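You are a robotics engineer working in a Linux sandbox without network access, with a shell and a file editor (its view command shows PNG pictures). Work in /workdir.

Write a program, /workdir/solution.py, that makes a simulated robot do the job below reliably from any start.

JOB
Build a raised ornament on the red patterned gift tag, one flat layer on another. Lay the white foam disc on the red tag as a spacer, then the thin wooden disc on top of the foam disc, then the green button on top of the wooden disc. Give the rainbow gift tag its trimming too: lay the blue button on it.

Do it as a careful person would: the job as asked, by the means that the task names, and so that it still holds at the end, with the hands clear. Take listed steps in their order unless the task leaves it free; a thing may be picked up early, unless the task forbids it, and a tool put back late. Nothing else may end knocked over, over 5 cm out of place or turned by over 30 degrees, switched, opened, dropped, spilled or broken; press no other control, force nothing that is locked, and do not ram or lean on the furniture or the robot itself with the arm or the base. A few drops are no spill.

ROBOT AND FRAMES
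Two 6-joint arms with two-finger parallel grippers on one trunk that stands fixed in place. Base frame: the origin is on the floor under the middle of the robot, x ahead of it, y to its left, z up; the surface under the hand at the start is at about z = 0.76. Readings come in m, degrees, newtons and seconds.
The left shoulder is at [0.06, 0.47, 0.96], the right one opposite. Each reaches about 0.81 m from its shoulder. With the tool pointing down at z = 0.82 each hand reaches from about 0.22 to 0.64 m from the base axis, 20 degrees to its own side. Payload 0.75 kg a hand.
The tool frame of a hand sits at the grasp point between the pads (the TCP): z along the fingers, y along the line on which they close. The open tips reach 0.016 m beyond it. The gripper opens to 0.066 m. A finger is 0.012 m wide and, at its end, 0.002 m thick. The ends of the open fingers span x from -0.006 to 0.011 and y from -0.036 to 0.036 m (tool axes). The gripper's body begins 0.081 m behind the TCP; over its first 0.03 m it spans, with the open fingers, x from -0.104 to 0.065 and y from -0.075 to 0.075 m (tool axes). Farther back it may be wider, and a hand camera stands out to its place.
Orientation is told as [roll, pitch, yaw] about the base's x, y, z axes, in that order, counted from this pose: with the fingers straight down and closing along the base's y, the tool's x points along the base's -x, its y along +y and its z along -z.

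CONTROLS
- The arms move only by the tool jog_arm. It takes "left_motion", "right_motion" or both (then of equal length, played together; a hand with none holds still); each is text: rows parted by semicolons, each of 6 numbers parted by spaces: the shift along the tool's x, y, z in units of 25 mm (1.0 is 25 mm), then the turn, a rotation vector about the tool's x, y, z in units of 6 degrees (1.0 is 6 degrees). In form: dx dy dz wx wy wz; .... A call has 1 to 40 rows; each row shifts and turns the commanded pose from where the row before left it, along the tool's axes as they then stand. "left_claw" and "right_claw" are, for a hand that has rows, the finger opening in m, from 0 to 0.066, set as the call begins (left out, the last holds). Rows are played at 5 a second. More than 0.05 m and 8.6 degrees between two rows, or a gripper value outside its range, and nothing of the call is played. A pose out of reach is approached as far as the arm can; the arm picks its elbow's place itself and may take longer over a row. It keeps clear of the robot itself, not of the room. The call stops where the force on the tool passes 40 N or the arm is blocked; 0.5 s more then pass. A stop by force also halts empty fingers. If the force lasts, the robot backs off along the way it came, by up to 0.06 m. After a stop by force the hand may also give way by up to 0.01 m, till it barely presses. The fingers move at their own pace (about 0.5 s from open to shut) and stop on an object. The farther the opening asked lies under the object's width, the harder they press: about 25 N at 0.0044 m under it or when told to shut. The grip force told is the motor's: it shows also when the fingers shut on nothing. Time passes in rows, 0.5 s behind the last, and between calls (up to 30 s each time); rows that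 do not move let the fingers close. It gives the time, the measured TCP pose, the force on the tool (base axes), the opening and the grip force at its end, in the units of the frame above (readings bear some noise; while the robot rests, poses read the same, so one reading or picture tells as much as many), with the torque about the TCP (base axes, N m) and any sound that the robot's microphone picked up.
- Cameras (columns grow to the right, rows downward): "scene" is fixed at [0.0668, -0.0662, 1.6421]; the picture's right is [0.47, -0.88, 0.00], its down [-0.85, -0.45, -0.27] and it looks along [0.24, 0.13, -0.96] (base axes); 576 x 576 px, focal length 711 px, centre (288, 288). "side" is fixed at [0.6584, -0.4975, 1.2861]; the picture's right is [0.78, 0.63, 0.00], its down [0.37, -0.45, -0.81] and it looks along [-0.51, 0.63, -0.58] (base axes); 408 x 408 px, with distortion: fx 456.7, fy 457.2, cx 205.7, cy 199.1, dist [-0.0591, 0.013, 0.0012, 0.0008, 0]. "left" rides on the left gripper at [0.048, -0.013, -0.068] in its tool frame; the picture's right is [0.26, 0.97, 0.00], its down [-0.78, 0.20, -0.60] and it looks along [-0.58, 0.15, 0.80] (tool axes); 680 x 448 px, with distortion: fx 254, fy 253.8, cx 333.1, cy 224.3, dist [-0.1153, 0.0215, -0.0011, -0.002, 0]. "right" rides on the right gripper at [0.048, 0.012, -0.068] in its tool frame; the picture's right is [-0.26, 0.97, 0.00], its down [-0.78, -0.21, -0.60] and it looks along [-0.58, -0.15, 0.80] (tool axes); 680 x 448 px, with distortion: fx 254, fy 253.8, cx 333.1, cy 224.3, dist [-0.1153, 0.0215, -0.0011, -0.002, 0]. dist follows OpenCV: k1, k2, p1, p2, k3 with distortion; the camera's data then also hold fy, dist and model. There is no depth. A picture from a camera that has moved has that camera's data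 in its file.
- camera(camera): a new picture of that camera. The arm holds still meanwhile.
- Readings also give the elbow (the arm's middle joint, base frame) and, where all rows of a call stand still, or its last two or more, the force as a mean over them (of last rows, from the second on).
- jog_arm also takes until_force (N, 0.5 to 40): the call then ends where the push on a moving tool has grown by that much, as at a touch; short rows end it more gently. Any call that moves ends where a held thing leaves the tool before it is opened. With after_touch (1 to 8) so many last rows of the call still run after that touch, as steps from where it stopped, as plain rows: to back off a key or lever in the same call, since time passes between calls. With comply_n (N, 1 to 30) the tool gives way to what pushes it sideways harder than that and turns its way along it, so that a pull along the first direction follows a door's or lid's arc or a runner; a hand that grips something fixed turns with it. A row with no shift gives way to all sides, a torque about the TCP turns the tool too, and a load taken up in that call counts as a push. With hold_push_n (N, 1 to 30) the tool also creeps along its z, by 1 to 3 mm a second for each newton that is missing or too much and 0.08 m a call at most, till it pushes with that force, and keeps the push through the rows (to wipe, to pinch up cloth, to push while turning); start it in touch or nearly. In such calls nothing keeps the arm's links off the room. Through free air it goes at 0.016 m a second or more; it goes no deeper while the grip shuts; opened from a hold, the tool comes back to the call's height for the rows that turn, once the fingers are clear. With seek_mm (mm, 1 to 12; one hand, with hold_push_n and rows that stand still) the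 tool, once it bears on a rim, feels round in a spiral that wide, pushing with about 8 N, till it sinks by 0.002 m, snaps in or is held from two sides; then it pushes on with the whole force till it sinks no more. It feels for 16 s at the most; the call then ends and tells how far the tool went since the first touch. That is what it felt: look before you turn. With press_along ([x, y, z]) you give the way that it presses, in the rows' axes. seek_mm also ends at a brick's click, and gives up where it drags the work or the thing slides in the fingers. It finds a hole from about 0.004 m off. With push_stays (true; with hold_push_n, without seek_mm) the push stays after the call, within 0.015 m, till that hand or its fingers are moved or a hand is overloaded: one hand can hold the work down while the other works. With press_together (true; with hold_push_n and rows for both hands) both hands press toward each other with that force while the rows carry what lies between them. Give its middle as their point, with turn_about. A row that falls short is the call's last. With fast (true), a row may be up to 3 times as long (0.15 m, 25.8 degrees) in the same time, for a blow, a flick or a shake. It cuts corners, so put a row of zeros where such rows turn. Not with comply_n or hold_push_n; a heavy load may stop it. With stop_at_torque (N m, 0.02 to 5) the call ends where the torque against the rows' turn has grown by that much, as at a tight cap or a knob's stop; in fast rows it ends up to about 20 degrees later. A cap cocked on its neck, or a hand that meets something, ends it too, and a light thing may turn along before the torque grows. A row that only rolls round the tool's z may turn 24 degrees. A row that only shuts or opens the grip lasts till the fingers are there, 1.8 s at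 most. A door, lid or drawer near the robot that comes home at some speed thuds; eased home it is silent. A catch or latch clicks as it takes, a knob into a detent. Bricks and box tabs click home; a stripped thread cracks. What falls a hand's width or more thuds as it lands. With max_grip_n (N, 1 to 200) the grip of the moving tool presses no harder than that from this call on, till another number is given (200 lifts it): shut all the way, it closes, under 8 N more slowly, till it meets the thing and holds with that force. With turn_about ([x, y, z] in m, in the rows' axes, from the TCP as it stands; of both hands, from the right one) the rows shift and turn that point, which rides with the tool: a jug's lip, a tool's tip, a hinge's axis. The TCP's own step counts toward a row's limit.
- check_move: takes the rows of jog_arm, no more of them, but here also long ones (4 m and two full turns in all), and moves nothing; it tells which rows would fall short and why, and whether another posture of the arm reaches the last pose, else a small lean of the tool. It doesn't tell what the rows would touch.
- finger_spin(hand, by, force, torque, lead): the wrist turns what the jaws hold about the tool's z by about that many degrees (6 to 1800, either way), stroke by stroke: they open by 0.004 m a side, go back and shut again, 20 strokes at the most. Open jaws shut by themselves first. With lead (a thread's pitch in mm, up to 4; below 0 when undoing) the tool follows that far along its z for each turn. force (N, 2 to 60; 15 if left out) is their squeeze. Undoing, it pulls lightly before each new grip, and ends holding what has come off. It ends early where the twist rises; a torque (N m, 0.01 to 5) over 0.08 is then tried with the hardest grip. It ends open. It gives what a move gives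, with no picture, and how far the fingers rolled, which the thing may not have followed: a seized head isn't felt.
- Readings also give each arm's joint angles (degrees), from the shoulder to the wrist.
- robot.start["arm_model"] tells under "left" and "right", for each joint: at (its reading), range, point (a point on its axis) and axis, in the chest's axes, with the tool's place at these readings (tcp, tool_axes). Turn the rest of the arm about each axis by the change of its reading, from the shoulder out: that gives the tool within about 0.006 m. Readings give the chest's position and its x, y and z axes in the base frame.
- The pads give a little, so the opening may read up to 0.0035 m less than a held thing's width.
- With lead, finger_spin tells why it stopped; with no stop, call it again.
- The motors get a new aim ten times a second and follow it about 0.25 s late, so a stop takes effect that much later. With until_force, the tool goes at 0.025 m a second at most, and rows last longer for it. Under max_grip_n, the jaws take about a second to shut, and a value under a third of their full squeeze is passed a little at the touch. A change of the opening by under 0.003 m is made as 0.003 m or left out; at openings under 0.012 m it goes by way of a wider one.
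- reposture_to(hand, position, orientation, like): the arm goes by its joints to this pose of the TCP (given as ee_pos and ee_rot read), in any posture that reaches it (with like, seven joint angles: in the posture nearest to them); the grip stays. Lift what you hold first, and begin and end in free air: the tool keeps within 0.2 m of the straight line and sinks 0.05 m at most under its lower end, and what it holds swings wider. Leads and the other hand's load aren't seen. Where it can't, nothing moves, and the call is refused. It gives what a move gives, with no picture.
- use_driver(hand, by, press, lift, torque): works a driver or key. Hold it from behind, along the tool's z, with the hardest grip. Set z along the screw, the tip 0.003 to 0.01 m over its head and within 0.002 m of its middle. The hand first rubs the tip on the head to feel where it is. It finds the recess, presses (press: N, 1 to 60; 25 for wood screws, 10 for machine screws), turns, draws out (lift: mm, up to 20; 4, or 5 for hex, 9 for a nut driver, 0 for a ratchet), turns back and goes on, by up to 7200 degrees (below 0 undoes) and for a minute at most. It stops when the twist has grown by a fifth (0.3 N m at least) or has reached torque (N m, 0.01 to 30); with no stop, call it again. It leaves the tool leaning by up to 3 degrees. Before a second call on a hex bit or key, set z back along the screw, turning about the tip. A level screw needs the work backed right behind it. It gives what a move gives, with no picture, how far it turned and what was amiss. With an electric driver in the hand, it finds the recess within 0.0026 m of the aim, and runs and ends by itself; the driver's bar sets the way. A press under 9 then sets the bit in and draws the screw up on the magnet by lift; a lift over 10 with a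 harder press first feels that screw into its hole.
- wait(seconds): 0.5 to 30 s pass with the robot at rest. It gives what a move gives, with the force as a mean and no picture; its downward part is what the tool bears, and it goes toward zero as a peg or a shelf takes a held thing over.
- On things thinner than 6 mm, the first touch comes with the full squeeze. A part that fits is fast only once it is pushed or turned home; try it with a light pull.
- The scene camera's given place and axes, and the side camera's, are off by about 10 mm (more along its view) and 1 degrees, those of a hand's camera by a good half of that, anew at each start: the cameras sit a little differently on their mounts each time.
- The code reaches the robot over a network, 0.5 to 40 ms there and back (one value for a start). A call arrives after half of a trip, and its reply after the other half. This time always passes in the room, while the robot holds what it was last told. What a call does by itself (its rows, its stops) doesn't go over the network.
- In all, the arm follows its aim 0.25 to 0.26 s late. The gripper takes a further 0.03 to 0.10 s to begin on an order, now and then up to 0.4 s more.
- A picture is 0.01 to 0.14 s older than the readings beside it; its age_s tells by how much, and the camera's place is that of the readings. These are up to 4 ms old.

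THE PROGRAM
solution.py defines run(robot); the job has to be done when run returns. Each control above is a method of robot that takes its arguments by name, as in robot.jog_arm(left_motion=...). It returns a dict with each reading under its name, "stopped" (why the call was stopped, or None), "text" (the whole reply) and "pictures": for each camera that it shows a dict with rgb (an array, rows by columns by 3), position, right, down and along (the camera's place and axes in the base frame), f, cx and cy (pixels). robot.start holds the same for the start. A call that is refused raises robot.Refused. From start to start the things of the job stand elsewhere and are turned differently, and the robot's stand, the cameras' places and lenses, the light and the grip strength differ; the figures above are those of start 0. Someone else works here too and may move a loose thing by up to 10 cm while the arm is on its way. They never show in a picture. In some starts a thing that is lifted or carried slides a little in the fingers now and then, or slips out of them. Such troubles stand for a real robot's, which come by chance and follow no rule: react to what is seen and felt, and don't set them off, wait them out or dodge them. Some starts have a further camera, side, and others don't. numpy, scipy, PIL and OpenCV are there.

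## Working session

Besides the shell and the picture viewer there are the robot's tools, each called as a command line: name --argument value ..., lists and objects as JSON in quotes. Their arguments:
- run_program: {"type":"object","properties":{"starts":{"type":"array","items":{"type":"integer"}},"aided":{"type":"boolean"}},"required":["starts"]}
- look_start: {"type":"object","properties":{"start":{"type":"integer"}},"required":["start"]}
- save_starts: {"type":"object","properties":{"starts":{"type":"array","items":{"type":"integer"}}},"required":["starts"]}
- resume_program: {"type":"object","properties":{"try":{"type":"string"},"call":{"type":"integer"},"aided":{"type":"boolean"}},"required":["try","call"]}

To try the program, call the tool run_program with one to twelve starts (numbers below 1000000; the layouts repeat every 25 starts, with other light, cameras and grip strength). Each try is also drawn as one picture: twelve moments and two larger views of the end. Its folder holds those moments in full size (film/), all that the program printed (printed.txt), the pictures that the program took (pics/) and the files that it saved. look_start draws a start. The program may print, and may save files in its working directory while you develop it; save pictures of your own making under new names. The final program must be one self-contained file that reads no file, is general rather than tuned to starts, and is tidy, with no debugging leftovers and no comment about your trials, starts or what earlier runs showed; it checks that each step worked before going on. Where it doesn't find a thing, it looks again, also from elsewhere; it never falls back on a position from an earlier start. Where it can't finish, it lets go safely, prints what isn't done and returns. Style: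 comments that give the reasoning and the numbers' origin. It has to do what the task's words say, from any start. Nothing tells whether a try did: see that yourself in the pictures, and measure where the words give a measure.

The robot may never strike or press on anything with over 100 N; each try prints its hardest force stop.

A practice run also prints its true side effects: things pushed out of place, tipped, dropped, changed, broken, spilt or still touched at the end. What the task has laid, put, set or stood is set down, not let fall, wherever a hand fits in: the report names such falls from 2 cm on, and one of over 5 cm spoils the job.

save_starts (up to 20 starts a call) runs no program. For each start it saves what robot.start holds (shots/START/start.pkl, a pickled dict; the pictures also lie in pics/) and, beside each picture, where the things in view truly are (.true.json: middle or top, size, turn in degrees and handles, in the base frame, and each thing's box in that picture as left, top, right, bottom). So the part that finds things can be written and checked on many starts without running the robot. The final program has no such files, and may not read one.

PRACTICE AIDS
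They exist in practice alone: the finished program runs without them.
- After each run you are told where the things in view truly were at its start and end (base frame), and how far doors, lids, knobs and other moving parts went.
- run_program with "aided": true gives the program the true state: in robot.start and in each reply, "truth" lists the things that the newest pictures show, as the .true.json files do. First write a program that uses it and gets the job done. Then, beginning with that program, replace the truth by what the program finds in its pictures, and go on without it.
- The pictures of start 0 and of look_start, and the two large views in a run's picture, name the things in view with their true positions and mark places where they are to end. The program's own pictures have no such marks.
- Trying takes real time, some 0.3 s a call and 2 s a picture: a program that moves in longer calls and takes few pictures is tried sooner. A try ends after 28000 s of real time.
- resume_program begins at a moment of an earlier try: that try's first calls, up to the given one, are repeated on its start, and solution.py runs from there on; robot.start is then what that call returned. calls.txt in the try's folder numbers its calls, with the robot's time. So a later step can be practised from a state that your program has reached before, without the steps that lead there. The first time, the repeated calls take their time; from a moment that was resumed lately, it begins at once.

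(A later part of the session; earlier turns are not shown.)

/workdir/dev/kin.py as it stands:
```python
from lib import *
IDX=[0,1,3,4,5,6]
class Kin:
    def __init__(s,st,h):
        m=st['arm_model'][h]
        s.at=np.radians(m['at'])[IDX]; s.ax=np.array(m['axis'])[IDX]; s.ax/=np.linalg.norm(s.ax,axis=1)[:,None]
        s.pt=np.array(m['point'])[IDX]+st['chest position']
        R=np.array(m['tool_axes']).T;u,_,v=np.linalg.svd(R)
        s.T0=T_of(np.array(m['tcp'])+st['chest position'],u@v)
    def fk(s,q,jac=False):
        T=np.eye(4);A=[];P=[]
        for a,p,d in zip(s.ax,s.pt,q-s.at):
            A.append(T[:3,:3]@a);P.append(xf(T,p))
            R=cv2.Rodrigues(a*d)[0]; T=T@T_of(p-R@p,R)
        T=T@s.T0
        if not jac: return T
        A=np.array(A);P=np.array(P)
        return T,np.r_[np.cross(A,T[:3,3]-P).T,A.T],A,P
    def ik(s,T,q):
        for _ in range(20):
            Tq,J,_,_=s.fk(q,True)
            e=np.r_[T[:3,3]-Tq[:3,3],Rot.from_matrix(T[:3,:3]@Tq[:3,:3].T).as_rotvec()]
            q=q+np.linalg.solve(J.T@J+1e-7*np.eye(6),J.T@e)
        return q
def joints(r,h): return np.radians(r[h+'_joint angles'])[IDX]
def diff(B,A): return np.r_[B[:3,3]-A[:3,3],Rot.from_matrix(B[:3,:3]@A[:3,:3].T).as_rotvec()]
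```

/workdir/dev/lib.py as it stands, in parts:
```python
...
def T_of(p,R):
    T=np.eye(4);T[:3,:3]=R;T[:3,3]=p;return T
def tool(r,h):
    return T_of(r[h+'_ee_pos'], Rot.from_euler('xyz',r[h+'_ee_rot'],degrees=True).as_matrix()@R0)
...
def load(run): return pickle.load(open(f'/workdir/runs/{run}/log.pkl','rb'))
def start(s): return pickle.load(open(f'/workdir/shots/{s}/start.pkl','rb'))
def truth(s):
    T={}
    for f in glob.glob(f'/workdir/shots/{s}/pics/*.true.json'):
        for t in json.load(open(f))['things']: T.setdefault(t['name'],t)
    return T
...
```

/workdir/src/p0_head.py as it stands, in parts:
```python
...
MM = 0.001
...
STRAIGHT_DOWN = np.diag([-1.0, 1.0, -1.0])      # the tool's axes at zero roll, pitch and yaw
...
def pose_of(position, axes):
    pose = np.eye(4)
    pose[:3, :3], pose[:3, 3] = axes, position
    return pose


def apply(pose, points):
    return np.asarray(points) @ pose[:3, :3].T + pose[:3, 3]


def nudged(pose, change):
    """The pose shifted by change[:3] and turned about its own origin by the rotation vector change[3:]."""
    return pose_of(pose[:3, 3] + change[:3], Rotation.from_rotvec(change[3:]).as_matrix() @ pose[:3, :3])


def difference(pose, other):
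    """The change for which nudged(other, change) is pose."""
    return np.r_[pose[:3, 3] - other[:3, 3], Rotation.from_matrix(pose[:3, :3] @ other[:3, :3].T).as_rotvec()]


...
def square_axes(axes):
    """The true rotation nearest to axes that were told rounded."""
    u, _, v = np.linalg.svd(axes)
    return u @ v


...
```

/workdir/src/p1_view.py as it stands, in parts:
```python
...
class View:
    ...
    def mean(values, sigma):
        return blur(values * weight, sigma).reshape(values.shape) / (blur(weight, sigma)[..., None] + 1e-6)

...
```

```bash
cd /workdir; python3 -c "
import sys; sys.path.insert(0,'dev')
from lib import *
L=load('004_start0')
print(L[6].keys()); print(L[6]['pic'].keys()); print(L[1]['r'].keys())
st=start(0); print(st.keys()); print(st['arm_model']['right'])
N=['spare dauber foam','wooden disc','green button','blue button','red gift tag','rainbow gift tag']
for s in range(25):
    t=truth(s); print(s,' | '.join('%.3f %.3f'%tuple(t[n]['centre'][:2]) for n in N), len(start(s)['pictures']))
"
```

```text
dict_keys(['tag', 'h', 'pic', 'r', 'truth', 'cmd'])
dict_keys(['position', 'right', 'down', 'along', 'f', 'cx', 'cy', 'fy', 'dist', 'model', 'age_s', 'rgb'])
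dict_keys(['stopped', 'text', 't', 'left_ee_pos', 'left_ee_rot', 'left_wrist_force', 'left_wrist_torque', 'left_finger_gap', 'left_grip_force', 'left_joint angles', 'left_elbow', 'right_ee_pos', 'right_ee_rot', 'right_wrist_force', 'right_wrist_torque', 'right_finger_gap', 'right_grip_force', 'right_joint angles', 'right_elbow', "left joints allow a turn about the tool's z of", 'chest position', 'chest axes', 'truth', 'pictures'])
dict_keys(['stopped', 'text', 't', 'left_ee_pos', 'left_ee_rot', 'left_wrist_force', 'left_wrist_torque', 'left_finger_gap', 'left_grip_force', 'left_joint angles', 'left_elbow', 'right_ee_pos', 'right_ee_rot', 'right_wrist_force', 'right_wrist_torque', 'right_finger_gap', 'right_grip_force', 'right_joint angles', 'right_elbow', 'chest position', 'chest axes', 'pictures', 'arm_model'])
{'at': [44.29, 22.13, 0.0, 75.16, 0.03, 83.53, 44.19], 'range': [[-175.0, 175.0], [-104.0, 70.0], [0.0, 0.0], [2.0, 178.0], [-175.0, 175.0], [-105.0, 126.0], [-175.0, 175.0]], 'point': [[0.06, -0.47, -0.0481], [0.06, -0.47, 0.0], [0.06, -0.47, 0.0], [0.1804, -0.3526, 0.2555], [0.3224, -0.214, 0.2301], [0.3934, -0.1448, 0.2174], [0.3923, -0.1458, 0.1126]], 'axis': [[0.0, 0.0, 1.0], [-0.6983, 0.7158, 0.0], [0.0, 0.0, 0.0], [-0.6983, 0.7158, 0.0], [0.71, 0.6927, -0.1269], [-0.6983, 0.7158, 0.0005], [-0.0106, -0.0097, -0.9999]], 'slides': [False, False, False, False, False, False, False], 'tcp': [0.3913, -0.1467, 0.0177], 'tool_axes': [[-1.0, -0.0008, 0.0098], [-0.0009, 1.0, -0.0097], [-0.0098, -0.0097, -0.9999]]}
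0 0.439 0.065 | 0.374 0.045 | 0.443 -0.172 | 0.458 0.105 | 0.298 -0.080 | 0.324 0.184 4
1 0.347 -0.129 | 0.454 0.029 | 0.374 -0.167 | 0.408 0.135 | 0.388 -0.039 | 0.307 0.160 4
2 0.415 -0.086 | 0.504 0.070 | 0.466 -0.135 | 0.488 0.133 | 0.383 0.026 | 0.333 0.198 4
3 0.449 -0.176 | 0.430 -0.091 | 0.380 -0.211 | 0.503 0.142 | 0.345 -0.067 | 0.344 0.088 4
4 0.489 -0.035 | 0.398 -0.088 | 0.511 -0.166 | 0.422 0.072 | 0.392 -0.167 | 0.344 0.072 4
5 0.449 -0.116 | 0.437 0.051 | 0.342 -0.212 | 0.420 0.201 | 0.356 -0.099 | 0.310 0.173 4
6 0.402 -0.031 | 0.391 -0.164 | 0.372 -0.202 | 0.410 0.030 | 0.293 -0.106 | 0.261 0.038 4
7 0.336 -0.043 | 0.406 -0.073 | 0.447 -0.198 | 0.422 -0.041 | 0.364 -0.166 | 0.366 0.045 4
8 0.449 -0.046 | 0.455 -0.002 | 0.467 -0.132 | 0.451 0.172 | 0.341 -0.019 | 0.314 0.120 4
9 0.404 -0.002 | 0.462 0.026 | 0.429 -0.122 | 0.429 0.182 | 0.280 -0.070 | 0.286 0.106 4
10 0.428 -0.001 | 0.459 -0.100 | 0.407 -0.181 | 0.397 0.200 | 0.326 -0.063 | 0.398 0.120 4
11 0.460 -0.063 | 0.390 0.000 | 0.397 -0.219 | 0.434 0.031 | 0.292 -0.079 | 0.252 0.030 4
12 0.448 -0.114 | 0.455 -0.010 | 0.350 -0.147 | 0.350 0.041 | 0.255 0.001 | 0.435 0.110 4
13 0.511 -0.174 | 0.455 0.077 | 0.551 -0.209 | 0.424 0.067 | 0.418 -0.031 | 0.485 0.171 4
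14 0.428 -0.082 | 0.470 -0.004 | 0.408 -0.166 | 0.477 0.080 | 0.376 -0.007 | 0.404 0.162 4
15 0.339 -0.080 | 0.465 0.054 | 0.368 -0.121 | 0.391 0.155 | 0.380 -0.020 | 0.364 0.083 4
16 0.393 -0.097 | 0.460 0.055 | 0.331 -0.094 | 0.423 0.209 | 0.250 0.020 | 0.358 0.123 4
17 0.443 -0.056 | 0.433 -0.170 | 0.381 -0.207 | 0.443 0.098 | 0.333 -0.112 | 0.328 0.072 4
18 0.464 -0.089 | 0.371 -0.036 | 0.404 -0.046 | 0.404 0.031 | 0.335 -0.140 | 0.363 0.135 4
19 0.442 -0.150 | 0.441 -0.077 | 0.497 0.044 | 0.444 0.056 | 0.318 0.008 | 0.457 0.197 4
20 0.463 0.048 | 0.465 0.158 | 0.435 -0.108 | 0.389 0.166 | 0.337 -0.095 | 0.295 0.124 4
21 0.426 -0.068 | 0.429 0.101 | 0.463 -0.134 | 0.393 0.243 | 0.298 0.036 | 0.394 0.178 4
22 0.447 -0.126 | 0.503 0.049 | 0.500 -0.073 | 0.497 0.195 | 0.416 -0.043 | 0.312 0.126 4
23 0.501 -0.118 | 0.417 -0.033 | 0.482 -0.214 | 0.396 0.116 | 0.369 -0.123 | 0.450 0.235 4
24 0.451 -0.097 | 0.423 -0.037 | 0.390 -0.071 | 0.459 0.192 | 0.314 -0.071 | 0.346 0.198 4
```

```bash
cd /workdir; cat runs/005_start0/printed.txt | cut -c1-200 | sed -n 1,45p; cd dev; cat > e1.py <<'E'
from kin import *
import matplotlib; matplotlib.use('Agg'); import matplotlib.pyplot as plt
fig,ax=plt.subplots(2,3,figsize=(15,8));ax=ax.ravel()
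for s,c in zip((0,2,4),'rgb'):
    L=load(f'004_start{s}');st=L[0]['r'] if 'arm_model' in L[0]['r'] else start(s)
    for h,mk in(('left','x'),('right','o')):
        K=Kin(st,h);prev=None
        for e in L:
            if e['tag']=='move' and e['h']==h:
                q=K.ik(tool(e['r'],h),joints(e['r'],h));cmd=e['cmd']
                cmd=cmd if isinstance(cmd,np.ndarray) else T_of(*cmd) if isinstance(cmd,(tuple,list)) else cmd[h]
                qc=K.ik(cmd,q);T,J,A,P=K.fk(q,True)
                if prev is not None:
                    for j in range(6):
                        if abs(np.degrees(q-prev)[j])>.7: ax[j].plot(np.hypot(*(P[4]-P[1])[:2]),np.degrees(qc-q)[j],c+mk,mfc='none' if (q-prev)[j]>0 else c)
                prev=q
plt.savefig('g.png',dpi=70)
E
python3 e1.py
```

```text
move 2.4 [ 329.9 -218.7  829.1] [0.0, 0.3, 50.1] c-r [-0.18 -0.38  0.4   0.05 -0.31 -0.11] F [8.2, 8.5, -0.9] None
wait 3.4 [ 330.  -219.4  828.5] [0.0, 0.3, 50.2] c-r [-0.09 -0.4   0.28  0.05 -0.17  0.08] F [7.5, 7.6, -0.9] None
wait 4.4 [ 329.9 -219.5  828.4] [0.0, 0.3, 50.2] c-r [-0.09 -0.39  0.24  0.05 -0.14  0.08] F [6.7, 7.2, -1.5] None
wait 6.0 [ 329.7 -219.7  828.4] [0.0, 0.3, 50.2] c-r [-0.09 -0.35  0.17  0.05 -0.12  0.08] F [5.7, 6.8, -2.0] None
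wait 8.5 [ 329.6 -219.9  828.3] [0.0, 0.3, 50.2] c-r [-0.07 -0.34  0.12  0.05 -0.08  0.09] F [5.3, 5.5, -1.7] None
wait 13.1 [ 329.2 -220.4  828.4] [0.0, 0.3, 50.1] c-r [-0.06 -0.23 -0.03  0.05 -0.04  0.01] F [3.7, 4.1, -1.8] None
wait 21.6 [ 329.2 -220.6  828.7] [0.0, 0.2, 50.1] c-r [-0.03 -0.12 -0.13  0.03  0.06  0.05] F [2.3, 3.4, -1.7] None
wait 38.1 [ 329.6 -220.3  829.6] [0.0, 0.1, 50.1] c-r [-0.01 -0.03 -0.05  0.02 -0.02  0.07] F [1.4, 1.9, -1.4] None
move 39.1 [ 326.8 -222.9  860.6] [0.2, 1.2, 50.1] c-r [ 0.02 -1.04 -0.65 -0.06  0.47  0.15] F [-2.0, -1.3, -9.1] None
wait 40.1 [ 327.  -222.7  861.7] [0.1, 1.2, 50.1] c-r [-0.04 -0.95 -0.52  0.06  0.27  0.02] F [-0.9, -0.9, -9.6] None
wait 41.1 [ 327.3 -222.5  862.1] [0.1, 1.1, 50.1] c-r [-0.02 -0.91 -0.5   0.05  0.3   0.05] F [-0.3, -0.9, -8.8] None
wait 42.7 [ 327.6 -222.3  862.5] [0.1, 1.0, 50.1] c-r [-0.01 -0.86 -0.47  0.03  0.32  0.07] F [0.0, 1.2, -7.9] None
wait 45.2 [ 327.9 -221.8  863.4] [0.1, 0.9, 50.1] c-r [-0.02 -0.79 -0.36  0.02  0.24  0.06] F [2.1, 2.0, -6.4] None
wait 49.8 [ 328.5 -221.5  864.1] [0.1, 0.7, 50.1] c-r [ 0.02 -0.71 -0.32 -0.01  0.32  0.12] F [2.8, 2.4, -5.2] None
wait 58.3 [ 328.9 -220.7  865.8] [0.1, 0.5, 50.1] c-r [-0.02 -0.54 -0.17 -0.04  0.2   0.11] F [2.5, 1.6, -4.4] None
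wait 74.8 [ 329.2 -220.4  867.5] [0.0, 0.3, 50.1] c-r [-0.06 -0.3  -0.13  0.05  0.14  0.01] F [2.8, 1.9, -3.1] None
move 76.2 [ 333.5 -216.2  798.3] [-0.1, -1.1, 50.1] c-r [-0.04  1.02  0.49 -0.06 -0.4   0.1 ] F [4.0, 2.3, 5.9] None
dn0.787 76.9 [ 333.5 -216.1  794.1] [-0.1, -0.9, 50.1] c-r [-0.07  0.76  0.63 -0.02 -0.48  0.05] F [0.8, 1.4, 5.6] None
dn0.784 77.7 [ 333.8 -215.9  791.4] [-0.1, -1.0, 50.1] c-r [-0.05  0.81  0.62 -0.04 -0.43  0.08] F [2.6, 2.1, 5.4] None
dn0.781 78.4 [ 333.9 -216.   788.3] [-0.1, -1.1, 50.1] c-r [-0.02  0.85  0.53 -0.06 -0.27  0.12] F [2.4, 2.4, 6.0] None
dn0.778 79.1 [ 333.5 -216.3  784.9] [-0.1, -0.9, 50.1] c-r [-0.04  0.78  0.55 -0.02 -0.43  0.07] F [-0.3, 0.5, 5.6] None
dn0.775 79.9 [ 333.6 -215.8  782. ] [-0.1, -1.0, 50.1] c-r [-0.08  0.79  0.56 -0.04 -0.35  0.05] F [1.7, 1.8, 5.2] None
dn0.772 80.6 [ 334.  -216.   779.2] [-0.1, -1.0, 50.1] c-r [-0.02  0.81  0.58 -0.04 -0.39  0.11] F [1.0, 1.3, 5.6] None
dn0.769 81.3 [ 334.  -215.8  776.8] [-0.1, -1.0, 50.1] c-r [-0.04  0.9   0.61 -0.04 -0.5   0.09] F [0.4, 0.9, 9.6] None
dn0.766 82.1 [ 334.1 -215.7  776.7] [-0.1, -1.0, 50.2] c-r [-0.04  1.32  0.66 -0.05 -0.97  0.19] F [1.6, 1.2, 18.3] None
dn0.763 82.8 [ 334.2 -215.7  776.6] [-0.1, -1.1, 50.4] c-r [-0.02  1.8   0.6  -0.07 -1.3   0.43] F [0.4, -0.1, 25.5] None
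dn0.760 83.6 [ 334.3 -215.7  776.5] [-0.1, -1.2, 50.5] c-r [-0.    2.29  0.53 -0.1  -1.62  0.57] F [-1.7, -1.6, 31.3] None
dn0.757 84.3 [ 334.4 -215.7  776.5] [-0.1, -1.2, 50.6] c-r [ 0.01  2.75  0.55 -0.1  -2.09  0.69] F [-3.1, -4.0, 38.7] None
dn0.754 85.1 [ 334.2 -215.6  776.7] [0.0, -1.2, 50.9] c-r [ 0.03  3.25  0.53 -0.27 -2.6   1.15] F [1.9, 1.0, 4.9] stopped in row 1 (right hand): the force on the tool passed its limit at 50 N (the rea
dn0.751 85.9 [ 334.2 -215.6  776.8] [0.0, -1.2, 50.9] c-r [ 0.03  3.74  0.52 -0.27 -3.07  1.15] F [1.0, 1.2, 9.0] None
move 87.0 [ 328.3 -221.   831.8] [0.2, 0.1, 50.8] c-r [ 0.03  1.75  0.15 -0.24 -2.03  1.  ] F [-2.3, -2.0, -9.8] None
until 90.9 [ 336.7 -213.4  776.7] [0.0, -2.1, 50.9] c-r [ 0.11  5.44  0.47 -0.49 -3.83  1.4 ] F [1.4, 1.4, 3.1] stopped in row 4 (right hand): the force on the tool changed by as much as was asked; th
t: 90.9

ition: [-0.0, -0.0001, 0.9599]
chest axes: [[1.0, 0.0, 0.0001], [0.0, 1.0, 0.0], [-0.0001, 0.0, 1.0]]
stops so far: 1, the hardest at 50 N
stopped in row 4 (right hand): the force on the tool changed by as much as was asked; the commanded pose now lies on the row's line, as far along as the tool got
zero 91.6 [ 336.6 -213.4  776.7] [0.1, -2.1, 50.9] c-r [ 0.16  5.45  0.46 -0.66 -3.85  1.57] F [0.8, 1.4, 2.6] None
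up60 92.8 [ 330.5 -219.1  825.8] [0.3, -0.6, 50.9] c-r [ 0.16  3.64  0.65 -0.52 -3.74  1.42] F [-1.9, -1.7, -8.1] None
repost 93.5 [ 326.7 -224.3  827.8] [0.2, 1.6, 50.0] c-r [ 0.14 -1.59 -0.51  0.01  0.5   0.13] F [0.9, -0.6, -6.4] None
zero 94.3 [ 326.4 -224.5  828. ] [0.2, 1.8, 49.9] c-r [ 0.12 -1.62 -0.43  0.04  0.24 -0.01] F [1.1, -0.2, -6.3] None
up 95.2 [ 325.4 -225.2  862.9] [0.3, 2.5, 49.8] c-r [ 0.1  -2.16 -0.78  0.01  0.42 -0.11] F [-1.4, -2.3, -9.1] None
dn 96.2 [ 330.5 -220.   840.6] [0.0, 0.2, 49.8] c-r [ 0.04 -0.08  0.28  0.03 -0.4  -0.18] F [2.7, 2.3, 6.5] None
right hand would fall short: row 2 (row 2: joint 2 at its end (1 is at the shoulder); short by 0.166 m and 0.0 degrees; no clear posture reaches the last pose from here)Traceback (most recent call last):
  File "/workdir/dev/e1.py", line 2, in <module>
    import matplotlib; matplotlib.use('Agg'); import matplotlib.pyplot as plt
    ^^^^^^^^^^^^^^^^^
ModuleNotFoundError: No module named 'matplotlib'
```

```bash
cd /workdir/dev; cat > e1.py <<'E'
from kin import *
np.set_printoptions(precision=2,suppress=True,linewidth=170)
for s in (0,2):
    L=load(f'004_start{s}');st=L[0]['r'] if 'arm_model' in L[0]['r'] else start(s)
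    for h in('right',) if s else ('left',):
        K=Kin(st,h);prev=None
        for e in L:
            if e['tag']=='move' and e['h']==h:
                q=K.ik(tool(e['r'],h),joints(e['r'],h));cmd=e['cmd']
                cmd=cmd if isinstance(cmd,np.ndarray) else T_of(*cmd) if isinstance(cmd,(tuple,list)) else cmd[h]
                qc=K.ik(cmd,q);T,J,A,P=K.fk(q,True)
                if prev is not None:
                    print(h[0],e['r']['t'],'r %.2f'%np.hypot(*(P[4]-P[1])[:2]),'dq',np.degrees(q-prev).round(1),'lag',np.degrees(qc-q))
                prev=q
E
python3 e1.py
```

```text
l 79.0 r 0.33 dq [ 21.6  19.6   7.   -0.3 -28.1 -68.1] lag [ 0.3   1.11 -0.14 -0.19 -0.27  0.25]
l 92.4 r 0.52 dq [  4.2  26.6 -52.4  -0.2  26.2  96.4] lag [ 0.17  0.86 -0.88  0.05  0.38  0.12]
l 93.8 r 0.51 dq [ -2.8  -3.4   2.    0.1   3.  -20.1] lag [ 0.04 -1.77  0.07 -0.03  0.53 -0.25]
l 95.0 r 0.51 dq [ 0.  -2.1 -1.7  0.   4.6  0. ] lag [ 0.02 -1.72 -0.71 -0.04  0.41 -0.25]
l 96.1 r 0.51 dq [ 0.   0.   1.6 -0.1 -4.   0. ] lag [ 0.01  0.26  0.09  0.02 -0.03 -0.29]
l 97.7 r 0.43 dq [  4.2 -15.9  21.1   0.1  -3.6   3.2] lag [ 0.27 -1.41  0.3  -0.09 -0.27  0.02]
l 100.5 r 0.56 dq [ 18.8  30.7 -40.6  -0.4   0.7 -24.5] lag [ 0.21  0.52 -0.37  0.31 -0.07 -0.02]
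l 101.6 r 0.56 dq [ 0.  -0.  -2.1  0.   4.1  0. ] lag [ 0.18 -1.44 -0.26  0.31 -0.12 -0.03]
l 102.8 r 0.56 dq [-0.   0.2  1.1 -0.  -3.6 -0. ] lag [ 0.2   0.36  0.64  0.31 -0.52 -0.03]
l 104.9 r 0.45 dq [ -6.  -17.9  42.1  -0.  -14.4  17.2] lag [-0.07 -1.48  0.28  0.37 -0.25  0.28]
l 107.1 r 0.56 dq [ -5.9  13.7 -49.2   0.1  30.2 -16.9] lag [-0.02  0.41 -0.13  0.22 -0.27 -0.26]
l 108.3 r 0.56 dq [ 0.  -0.2 -5.4  0.   5.5 -0. ] lag [-0.03  0.4  -0.11  0.22 -0.19 -0.25]
l 109.4 r 0.56 dq [-0.   0.6  3.9 -0.  -4.8 -0. ] lag [-0.01  0.03  1.34  0.22 -0.96 -0.24]
l 111.2 r 0.54 dq [  0.1   0.8  21.4   0.1 -16.9  28.7] lag [ 0.25 -1.1   0.28  0.1  -0.26  0.15]
l 112.9 r 0.56 dq [  2.6  -0.7 -19.9  -0.3   9.8 -28.5] lag [ 0.07  0.11  0.06  0.37 -0.26 -0.46]
l 114.1 r 0.56 dq [ 0.  -0.2 -5.   0.   5.5 -0.1] lag [ 0.04  0.07 -0.2   0.35 -0.25 -0.35]
l 115.2 r 0.56 dq [ 0.   0.3  4.2  0.1 -5.1 -0.3] lag [ 0.02  0.08  0.86  0.21 -0.62 -0.07]
l 117.2 r 0.47 dq [  5.2 -20.4  39.2  -0.1  -7.1  43.7] lag [ 0.1  -1.92  0.71  0.34 -0.34  0.11]
l 119.4 r 0.54 dq [-12.8  19.6 -22.3   0.3   1.  -14.7] lag [ 0.05  0.55 -0.22  0.01 -0.1  -0.1 ]
l 120.6 r 0.54 dq [ 0.  -0.  -2.  -0.   4.2  0. ] lag [ 0.02 -1.62 -0.08  0.05 -0.27 -0.13]
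l 121.7 r 0.54 dq [-0.   0.1  1.   0.  -3.8 -0. ] lag [ 0.03  0.51  0.7   0.03 -0.54 -0.12]
l 124.1 r 0.56 dq [  3.7   5.   -4.6  -0.1   0.2 -46.8] lag [ 0.3   0.52 -0.29  0.07 -0.1  -0.25]
l 125.6 r 0.51 dq [ -6.5 -12.9  15.9  -0.1  -1.2 -25.7] lag [-0.12 -1.67  0.1   0.1  -0.13 -0.43]
l 126.8 r 0.51 dq [-0.1 -2.  -1.5  0.1  3.9 -0.1] lag [-0.04 -1.63 -0.82  0.02  0.4  -0.32]
l 127.9 r 0.51 dq [-0.   0.1  1.3  0.  -3.9  0.1] lag [-0.02  0.29  0.33  0.01 -0.2  -0.39]
l 129.9 r 0.56 dq [  6.8  14.  -17.9  -0.1  -1.5  43.3] lag [ 0.11  0.72 -0.75  0.19  0.1   0.14]
l 132.1 r 0.52 dq [15.7 -4.5 16.8 -0.4 -4.7 -1.2] lag [ 0.15 -1.88  0.19  0.62 -0.1  -0.39]
l 133.2 r 0.52 dq [ 0.  -2.7 -0.4  0.   3.5 -0. ] lag [ 0.13 -1.85 -0.61  0.61  0.28 -0.38]
l 134.4 r 0.52 dq [ 0.   0.2  0.2 -0.  -3.4  0. ] lag [ 0.12  0.63  0.37  0.64 -0.19 -0.42]
l 136.6 r 0.43 dq [-16.5 -12.5  27.8   0.3 -13.1   9.5] lag [-0.08 -1.66  0.69  0.39 -0.48 -0.05]
l 138.1 r 0.52 dq [ -5.2  12.  -26.3   0.2  12.5 -22.8] lag [ 0.    0.49  0.01  0.13 -0.16 -0.24]
l 139.3 r 0.52 dq [-0.  -0.3 -0.9  0.   3.7 -0. ] lag [ 0.02 -1.96 -0.27  0.08 -0.02 -0.21]
l 140.4 r 0.52 dq [-0.   0.3  0.   0.  -3.2 -0.1] lag [ 0.07  0.46  0.87  0.04 -0.69 -0.14]
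l 143.8 r 0.31 dq [-27.3 -47.8  45.1   0.4   3.7  27.6] lag [ 0.05 -0.87  0.31 -0.33  0.12  0.28]
r 8.4 r 0.33 dq [ 21.9  20.    7.7  -0.1 -29.  -67.7] lag [ 0.26  0.65 -0.41 -0.55  0.13  0.09]
r 21.5 r 0.56 dq [ 21.1  33.2 -73.7  -0.6  35.5  54.7] lag [ 0.04  0.18  0.13  0.08 -0.12  0.21]
r 22.6 r 0.56 dq [-0.  -0.  -5.4 -0.  10.   0.3] lag [-0.08 -1.37  0.64  0.1  -0.4  -0.06]
r 23.8 r 0.56 dq [ 0.  -0.3 -5.2 -0.2  5.5  0. ] lag [-0.09 -1.32  0.47  0.3  -0.3  -0.06]
r 24.9 r 0.56 dq [-0.   0.2  4.9 -0.  -5.1  0. ] lag [-0.08 -1.29  0.97  0.3  -0.71 -0.08]
r 27.4 r 0.50 dq [-22.7 -15.2  28.2   0.5 -10.9  19.2] lag [-0.   -1.99  1.29 -0.15 -0.63  0.56]
r 30.4 r 0.56 dq [ 25.6  14.5 -20.9  -0.4   0.3 -19. ] lag [ 0.04  0.92 -1.49  0.22  0.97 -0.25]
r 31.5 r 0.56 dq [ 0.1  0.1 -4.2  0.   5.2  0. ] lag [-0.03 -0.44 -0.76  0.22  0.5  -0.3 ]
r 32.6 r 0.56 dq [-0.   0.4  2.3 -0.  -4.  -0. ] lag [ 0.01  0.44  0.41  0.23 -0.15 -0.28]
r 35.0 r 0.44 dq [-15.1 -22.3  43.4   0.1 -15.   11.7] lag [ 0.02 -1.44  0.48  0.1  -0.08  0.37]
r 37.3 r 0.47 dq [ 10.9   6.4  -5.3  -0.3  -2.3 -38.2] lag [ 0.39  0.81 -0.66  0.32 -0.02 -0.09]
r 38.4 r 0.47 dq [ 0.1 -0.8 -1.2  0.   3.5  0. ] lag [ 0.26 -1.24 -0.94  0.3   0.75 -0.11]
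r 39.5 r 0.47 dq [-0.   0.8  0.3  0.1 -3.5 -0.1] lag [ 0.3   0.83  0.19  0.21 -0.04 -0.03]
r 41.7 r 0.49 dq [-17.1  -0.2  -7.3   0.2   8.   28.2] lag [-0.16  0.45 -0.22  0.01  0.17  0.38]
r 44.0 r 0.54 dq [  5.    9.5 -25.   -0.1  15.6 -50. ] lag [ 0.04  0.33 -0.05  0.13  0.01 -0.33]
r 45.1 r 0.54 dq [ 0.  -0.1 -5.   0.1  5.5 -0. ] lag [ 0.03 -0.37  0.72  0.07 -0.41 -0.33]
r 46.3 r 0.54 dq [ 0.1  0.3  3.7 -0.1 -4.7 -0. ] lag [-0.04  0.13  1.3   0.18 -0.79 -0.31]
r 48.6 r 0.55 dq [ 15.5   8.5   4.6  -0.  -12.2   5.8] lag [ 0.13  0.32  0.03  0.21 -0.57 -0.11]
r 50.9 r 0.56 dq [ -8.4   1.   -4.9   0.1 -10.7  42.3] lag [-0.07  0.5  -0.12  0.12 -0.48 -0.06]
r 52.1 r 0.56 dq [-0.  -0.1 -2.2 -0.   3.6  0.1] lag [-0.06 -1.5   0.13  0.14 -0.13 -0.15]
r 53.2 r 0.56 dq [-0.   0.1  1.4  0.  -3.5 -0. ] lag [-0.03  0.48  0.68  0.13 -0.66 -0.13]
r 55.5 r 0.43 dq [  2.5 -23.8  47.2  -0.1  -7.3 -30.4] lag [ 0.43 -1.4   0.47  0.2  -0.14  0.14]
r 57.7 r 0.56 dq [ -1.3  19.4 -54.2   0.1  29.4  30.2] lag [-0.21  0.24  0.03  0.1   0.1   0.04]
r 58.8 r 0.56 dq [-0.1 -0.1 -5.1  0.   5.5 -0. ] lag [-0.11  0.15 -0.17  0.1   0.2   0.06]
r 59.9 r 0.56 dq [-0.   0.3  4.2  0.  -4.7  0. ] lag [-0.1   0.03  1.01  0.1  -0.67  0.06]
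r 61.4 r 0.56 dq [ 7.4  0.2  0.3 -0.2  2.8  0.1] lag [ 0.12 -0.17  0.68  0.3  -0.2  -0.04]
r 64.0 r 0.45 dq [ -8.  -13.5  48.   -0.  -32.2  48.2] lag [ 0.05 -1.31  0.63  0.36 -0.54  0.05]
r 65.1 r 0.45 dq [-0.  -3.3 -0.2  0.   3.8  0. ] lag [ 0.09 -1.24 -0.22  0.33 -0.03  0.03]
r 66.2 r 0.45 dq [ 0.   1.2  0.1 -0.1 -3.7  0.2] lag [ 0.06  0.77  0.69  0.41 -0.63 -0.17]
r 68.8 r 0.56 dq [ 12.2  20.8 -38.9  -0.2  15.9 -48.1] lag [ 0.12  0.29  0.33  0.54 -0.49 -0.34]
r 71.5 r 0.44 dq [-18.7 -31.4  38.    0.4  -3.2   7.6] lag [-0.28 -1.07  0.65  0.16 -0.01 -0.01]
r 72.6 r 0.44 dq [-0.1 -2.  -1.8  0.   4.7 -0. ] lag [-0.19 -1.17 -0.46  0.12  0.3   0.01]
r 73.8 r 0.43 dq [-0.2  0.1  2.1 -0.  -4.5 -0.1] lag [-0.01  0.77  0.39  0.15 -0.16  0.07]
r 76.5 r 0.31 dq [-30.3 -24.3  24.5   0.8   0.7   4.8] lag [-0.04 -0.49  0.09 -0.63  0.53  0.41]
```

```bash
cd /workdir; cat > src/p3_arm.py <<'E'


# ---------------------------------------------------------------- an arm

JOINTS = [0, 1, 3, 4, 5, 6]         # the readings list a seventh joint, which is fixed
# Friction holds each joint about this far behind its command, whichever way it moves (degrees, shoulder to wrist).
FRICTION = np.radians([0.22, 0.95, 0.55, 0.28, 0.42, 0.25])
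ROW_SHIFT, ROW_TURN = 25 * MM, np.radians(6)                # the units of jog_arm


class Trouble(Exception):
    """A step can't go on as it was planned."""


def between(start, goal, parts):
    change = difference(goal, start)
    return [nudged(start, change * part) for part in parts]


class Arm:
    """Moves one arm to where it is truly wanted, in spite of its friction and of the offset of its readings."""

    def __init__(self, robot, side):
        self.robot, self.side = robot, side
        model, chest = robot.start["arm_model"][side], np.array(robot.start["chest position"])
        self.zero = np.radians(model["at"])[JOINTS]
        self.axes = np.array(model["axis"])[JOINTS]
        self.axes /= np.linalg.norm(self.axes, axis=1, keepdims=True)
        self.pivots = np.array(model["point"])[JOINTS] + chest
        self.shoulder = self.pivots[1]
        self.home = pose_of(np.array(model["tcp"]) + chest, square_axes(np.array(model["tool_axes"]).T))
        self.note(robot.start)
        self.command = self.reading
        self.offset = np.zeros(6)           # from the read pose to the true one
        self.lag = np.array([-FRICTION, FRICTION])      # command less reading, for falling and for rising angles

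    @property
    def tool(self):
        return nudged(self.reading, self.offset)

    def note(self, reply):
        def told(name):
            return np.array(reply[f"{self.side}_{name}"], float)

        self.reading = pose_of(told("ee_pos"),
                               Rotation.from_euler("xyz", told("ee_rot"), degrees=True).as_matrix() @ STRAIGHT_DOWN)
        self.angles = self.solve(self.reading, np.radians(told("joint angles"))[JOINTS])
        self.gap, self.force = float(told("finger_gap")), told("wrist_force")

    def forward(self, angles):
        """The tool's pose at these joint angles, and how it changes with each."""
        chain, axes, pivots = np.eye(4), [], []
        for axis, pivot, turn in zip(self.axes, self.pivots, angles - self.zero):
            axes.append(chain[:3, :3] @ axis)
            pivots.append(apply(chain, pivot))
            rotation = cv2.Rodrigues(axis * turn)[0]
            chain = chain @ pose_of(pivot - rotation @ pivot, rotation)
        pose = chain @ self.home
        return pose, np.c_[np.cross(axes, pose[:3, 3] - pivots), axes].T

    def solve(self, pose, angles):
        for _ in range(12):
            now, slopes = self.forward(angles)
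            change = np.linalg.solve(slopes.T @ slopes + 1e-5 * np.eye(6), slopes.T @ difference(pose, now))
            angles = angles + np.clip(change, -0.3, 0.3)
            if abs(change).max() < 1e-5:
                break
        return angles

    def rows(self, poses):
        """The text that leads the commanded pose through the poses."""
        rows, last = [], self.command
        for pose in poses:
            change = difference(pose, last)
            count = int(max(np.linalg.norm(change[:3]) / 0.045, np.linalg.norm(change[3:]) / np.radians(8))) + 1
            for part in between(last, pose, np.arange(1, count + 1) / count):
                change = difference(part, last).reshape(2, 3) @ last[:3, :3] / [[ROW_SHIFT], [ROW_TURN]]
                rows.append(" ".join(f"{value:.5f}" for value in change.ravel()))
                last = part
        return ";".join(rows)

    def play(self, aims, **options):
        poses = [self.forward(aim)[0] for aim in aims]
        reply = self.robot.jog_arm(**{f"{self.side}_motion": self.rows(poses)}, **options)
        self.command = poses[-1]
        self.note(reply)
        return reply

    def drive(self, path, **options):
        """Follows a path of joint angles, with each joint commanded ahead by its lag, and ends with slack joints."""
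        middle, band = self.lag.mean(0), (self.lag[1] - self.lag[0]) / 2
        aims, reached = [], self.angles
        for angles in path:
            way = np.sign(angles - reached) * (abs(angles - reached) > np.radians(0.025))
            reached = np.where(way != 0, angles, reached)
            aims.append(angles + middle + way * band)
        before = self.angles
        self.play(aims + [aims[-1], path[-1] + middle], **options)
        short = path[-1] - self.angles
        for joint in np.nonzero(way)[0]:
            side = int(way[joint] > 0)
            self.lag[side, joint] += 0.8 * short[joint]
            self.lag[1 - side, joint] += 0.3 * short[joint]
        return way, short

    def move(self, goal, pace=25 * MM, **options):
        goal = nudged(goal, -self.offset)
        change = difference(goal, self.reading)
        size = max(np.linalg.norm(change[:3]) / pace, np.linalg.norm(change[3:]) / np.radians(5))
        count = min(int(1.5 * size) + 1, 30)
        parts = np.arange(1, count + 1) / count
        path, angles = [], self.angles
        for pose in between(self.reading, goal, parts ** 2 * (3 - 2 * parts)):      # eased at both ends
            angles = self.solve(pose, angles)
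            path.append(angles)
        return self.drive(path, **options)


def pointing(yaw, tilt=0.0):
    """Tool axes with the fingers leaning by tilt toward the direction yaw, and closing level across it."""
    return Rotation.from_euler("ZY", [yaw, -tilt]).as_matrix() @ STRAIGHT_DOWN
E
cat > dev/t_ctl.py <<'E'


def run(robot):
    np.set_printoptions(precision=2,suppress=True,linewidth=190)
    rng=np.random.default_rng(1)
    for side,s in(('right',-1),('left',1)):
        a=Arm(robot,side)
        def go(goal,n=1,tag=''):
            for i in range(n):
                way,short=a.move(goal)
                e=difference(a.tool,goal)
                print(tag,i,'e',e[:3]*1000,np.degrees(e[3:]),'way',way.astype(int),'short',np.degrees(short),'lag',np.degrees(a.lag[:,[1,2,4]]).ravel())
                if np.linalg.norm(e[:3])<.0005 and np.linalg.norm(e[3:])<.004: break
        for p,tilt,dy in(((.35,s*.25),0,0),((.43,s*.05),8,20),((.3,s*.1),0,-40),((.46,-s*.0),15,0)):
            yaw=np.arctan2(p[1]-s*.47,p[0]-.06)+np.radians(dy)
            G=lambda z,d=(0,0):pose_of([p[0]+d[0],p[1]+d[1],z],pointing(yaw,np.radians(tilt)))
            go(G(.87),1,'far');go(G(.825),3,'hov');go(G(.81,(.003,-.002)),5,'low')
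            for z in(.807,.806,.805,.804,.8047): go(G(z,(.003,-.002)),1,'z%.4f'%z)
            go(G(.83),1,'up')
        go(pose_of([.36,s*.43,.95],pointing(0)),1,'park')
E
cat src/p0_head.py src/p3_arm.py dev/t_ctl.py > solution.py
```

```text
(no output)
```

run_program --starts '[2]' --aided true

```text
start 2: the program ran to its end; ended at 171 s after 119 calls; force stops 0; side effects: none; picture: runs/006_start2/film.png
truly, at the start (base frame, m): spare dauber foam middle [0.415, -0.086, 0.763], turned -138.0 degrees; red gift tag middle [0.383, 0.026, 0.76], turned 15.0 degrees; wooden disc middle [0.504, 0.07, 0.762], turned -114.0 degrees; green button middle [0.466, -0.135, 0.761], turned -114.0 degrees; blue button middle [0.488, 0.133, 0.761], turned 62.0 degrees; rainbow gift tag middle [0.333, 0.198, 0.761], turned 127.0 degrees; gem picker pen middle [0.611, -0.26, 0.765], turned 83.0 degrees; tweezer leg middle [0.621, -0.313, 0.764], turned to -0.0 degrees (shut 0.0, open 5.0); steel tweezers middle [0.612, -0.318, 0.764], turned 177.0 degrees; glue cap middle [0.715, -0.24, 0.77], turned -90.0 degrees; green blank tag middle [0.605, 0.462, 0.76], turned -96.0 degrees; craft mat middle [0.715, 0.0, 0.761], turned -90.0 degrees; white blank tag middle [0.755, 0.268, 0.76], turned -87.0 degrees; cream blank tag middle [0.75, 0.342, 0.76], turned -94.0 degrees; gold glitter word middle [0.77, -0.15, 0.763], turned -90.0 degrees; clear mounting tape middle [0.776, 0.199, 0.765], turned -90.0 degrees
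truly, at the end (base frame, m): spare dauber foam middle [0.415, -0.086, 0.763], turned -138.0 degrees; red gift tag middle [0.383, 0.026, 0.76], turned 15.0 degrees; wooden disc middle [0.504, 0.07, 0.762], turned -114.0 degrees; green button middle [0.466, -0.135, 0.761], turned -114.0 degrees; blue button middle [0.488, 0.133, 0.761], turned 62.0 degrees; rainbow gift tag middle [0.333, 0.198, 0.761], turned 127.0 degrees; green blank tag middle [0.605, 0.462, 0.76], turned -96.0 degrees; blue blank tag middle [0.61, 0.538, 0.76], turned -85.0 degrees; steel tweezers middle [0.612, -0.318, 0.764], turned 177.0 degrees; gold gem box lid middle [0.723, -0.375, 0.776], turned to -0.0 degrees (shut 0.0, open 150.0); gold gem box middle [0.725, -0.375, 0.768], turned -104.0 degrees; embossing folder lid middle [0.639, -0.704, 0.798], turned to -0.0 degrees (shut 0.0, open 115.0); pink ink pad lid middle [0.735, 0.51, 0.774], turned -86.0 degrees; press bed middle [0.64, -0.705, 0.791], slid to 0.0 (shut 0.0, open 0.21); pink ink pad middle [0.735, 0.51, 0.767], turned -86.0 degrees; embossing heat tool middle [0.609, 0.737, 0.787], turned -82.0 degrees
truly, parts that move: tweezer leg turns from 0 (shut) to 5 (open) degrees: -0 at the start, -0 to -0 on the way, -0 at the end; gold gem box lid turns from 0 (shut) to 150 (open) degrees: -0 at the start, -0 to -0 on the way, -0 at the end; embossing folder lid turns from 0 (shut) to 115 (open) degrees: -0 at the start, -0 to -0 on the way, -0 at the end; press bed slides from 0 (shut) to 210 (open) mm: 0 at the start, 0 to 0 on the way, 0 at the end
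1  0.58  0.36]
far 0 e [-1.7  1.2 -1.2] [0.41 0.6  0.15] way [-1  1 -1 -1  1  1] short [ 0.   -0.13  0.14 -0.16 -0.71 -0.13] lag [-1.93  0.05 -0.42  0.4   0.63 -0.2 ]
hov 0 e [-0.7  0.6  0.3] [ 0.14 -0.01 -0.37] way [ 0  1  1 -1 -1 -1] short [-0.01  0.19 -0.29  0.    0.    0.37] lag [-1.88 -0.04 -0.41  0.55  0.39 -0.2 ]
hov 1 e [-0.2 -0.5  0.5] [-0.06  0.07 -0.03] way [ 0  1 -1  0  0  1] short [-0.01 -0.03  0.17 -0.11 -0.13  0.04] lag [-1.89  0.09 -0.41  0.52  0.44 -0.2 ]
hov 2 e [ 0.1 -0.5  1.8] [-0.14  0.01  0.17] way [ 0 -1  1 -1 -1  1] short [-0.01  0.09  0.16 -0.05 -0.15 -0.18] lag [-1.81  0.14 -0.53  0.55  0.57 -0.25]
low 0 e [ 1.4  0.4 -1.4] [0.24 0.33 0.07] way [-1  1 -1  0 -1 -1] short [ 0.16 -0.65  1.07 -0.13 -0.82  0.12] lag [-2.01  1.   -1.19  0.03  0.89 -0.49]
low 1 e [-1.  -0.4 -6.3] [0.17 0.27 0.17] way [ 1 -1  1 -1 -1  1] short [-0.09 -0.68  0.14 -0.03  0.24 -0.26] lag [-2.55  1.04 -1.   -0.17  1.   -0.42]
low 2 e [ 0.3  0.3 -1.3] [-0.23 -0.19 -0.3 ] way [-1 -1  1 -1  1 -1] short [ 0.07  0.17 -0.65 -0.11  0.78  0.42] lag [-2.41  0.84 -0.77 -0.12  0.48  0.2 ]
low 3 e [0.1 0.4 0.7] [ 0.24  0.33 -0.03] way [ 1  1 -1 -1  1  1] short [ 0.07 -0.24  0.68 -0.13 -0.84  0.13] lag [-2.48  1.38 -1.02 -0.31  0.68 -0.47]
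low 4 e [ 0.8 -0.9  0.8] [-0.21 -0.06 -0.13] way [ 1 -1  1 -1 -1  1] short [ 0.05 -0.1   0.33 -0.16 -0.02  0.22] lag [-2.57  1.48 -1.04 -0.34  0.95 -0.48]
z0.8070 0 e [ 1.  -1.1  2.3] [-0.12 -0.48 -0.02] way [ 1  1  1 -1 -1  1] short [-0.09  0.12  0.16  0.35  0.13 -0.17] lag [-2.53  1.53 -0.93 -0.25  1.07 -0.44]
z0.8060 0 e [-0.7 -0.9  1.6] [-0.2   0.08 -0.05] way [-1  1  1  1  0 -1] short [-0.04  0.15 -0.   -0.22 -0.05  0.07] lag [-2.49  1.53 -0.93 -0.13  1.07 -0.44]
z0.8050 0 e [ 0.2  0.4 -0.6] [ 0.06 -0.07  0.23] way [-1  1  1 -1 -1  1] short [-0.01  0.   -0.12  0.18  0.12 -0.3 ] lag [-2.49  1.49 -0.84 -0.13  0.97 -0.4 ]
z0.8040 0 e [-0.7  0.1 -0.3] [0.08 0.06 0.  ] way [ 0  1 -1  1  0 -1] short [-0.05  0.04 -0.12  0.01 -0.02 -0.05] lag [-2.47  1.4  -0.84 -0.1   0.94 -0.4 ]
z0.8047 0 e [-0.6  0.9 -1. ] [ 0.29  0.12 -0.07] way [-1  0 -1  0  1 -1] short [-0.01 -0.04 -0.06  0.09 -0.2   0.04] lag [-2.47  1.35 -0.9  -0.1   0.92 -0.56]
up 0 e [ 0.4 -0.7  0.1] [-0.23 -0.19 -0.1 ] way [ 1 -1  1  1  1  1] short [-0.01  0.05 -0.13 -0.03  0.38  0.1 ] lag [-2.43  1.31 -0.78 -0.08  0.82 -0.26]
park 0 e [-1.7 -3.4  3.9] [-1.1  -1.4   0.09] way [-1 -1  0  0  1 -1] short [-0.09  1.49 -0.82 -0.98  0.86  0.2 ] lag [-1.25  1.31 -0.52  0.36  0.82  0.44]
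```

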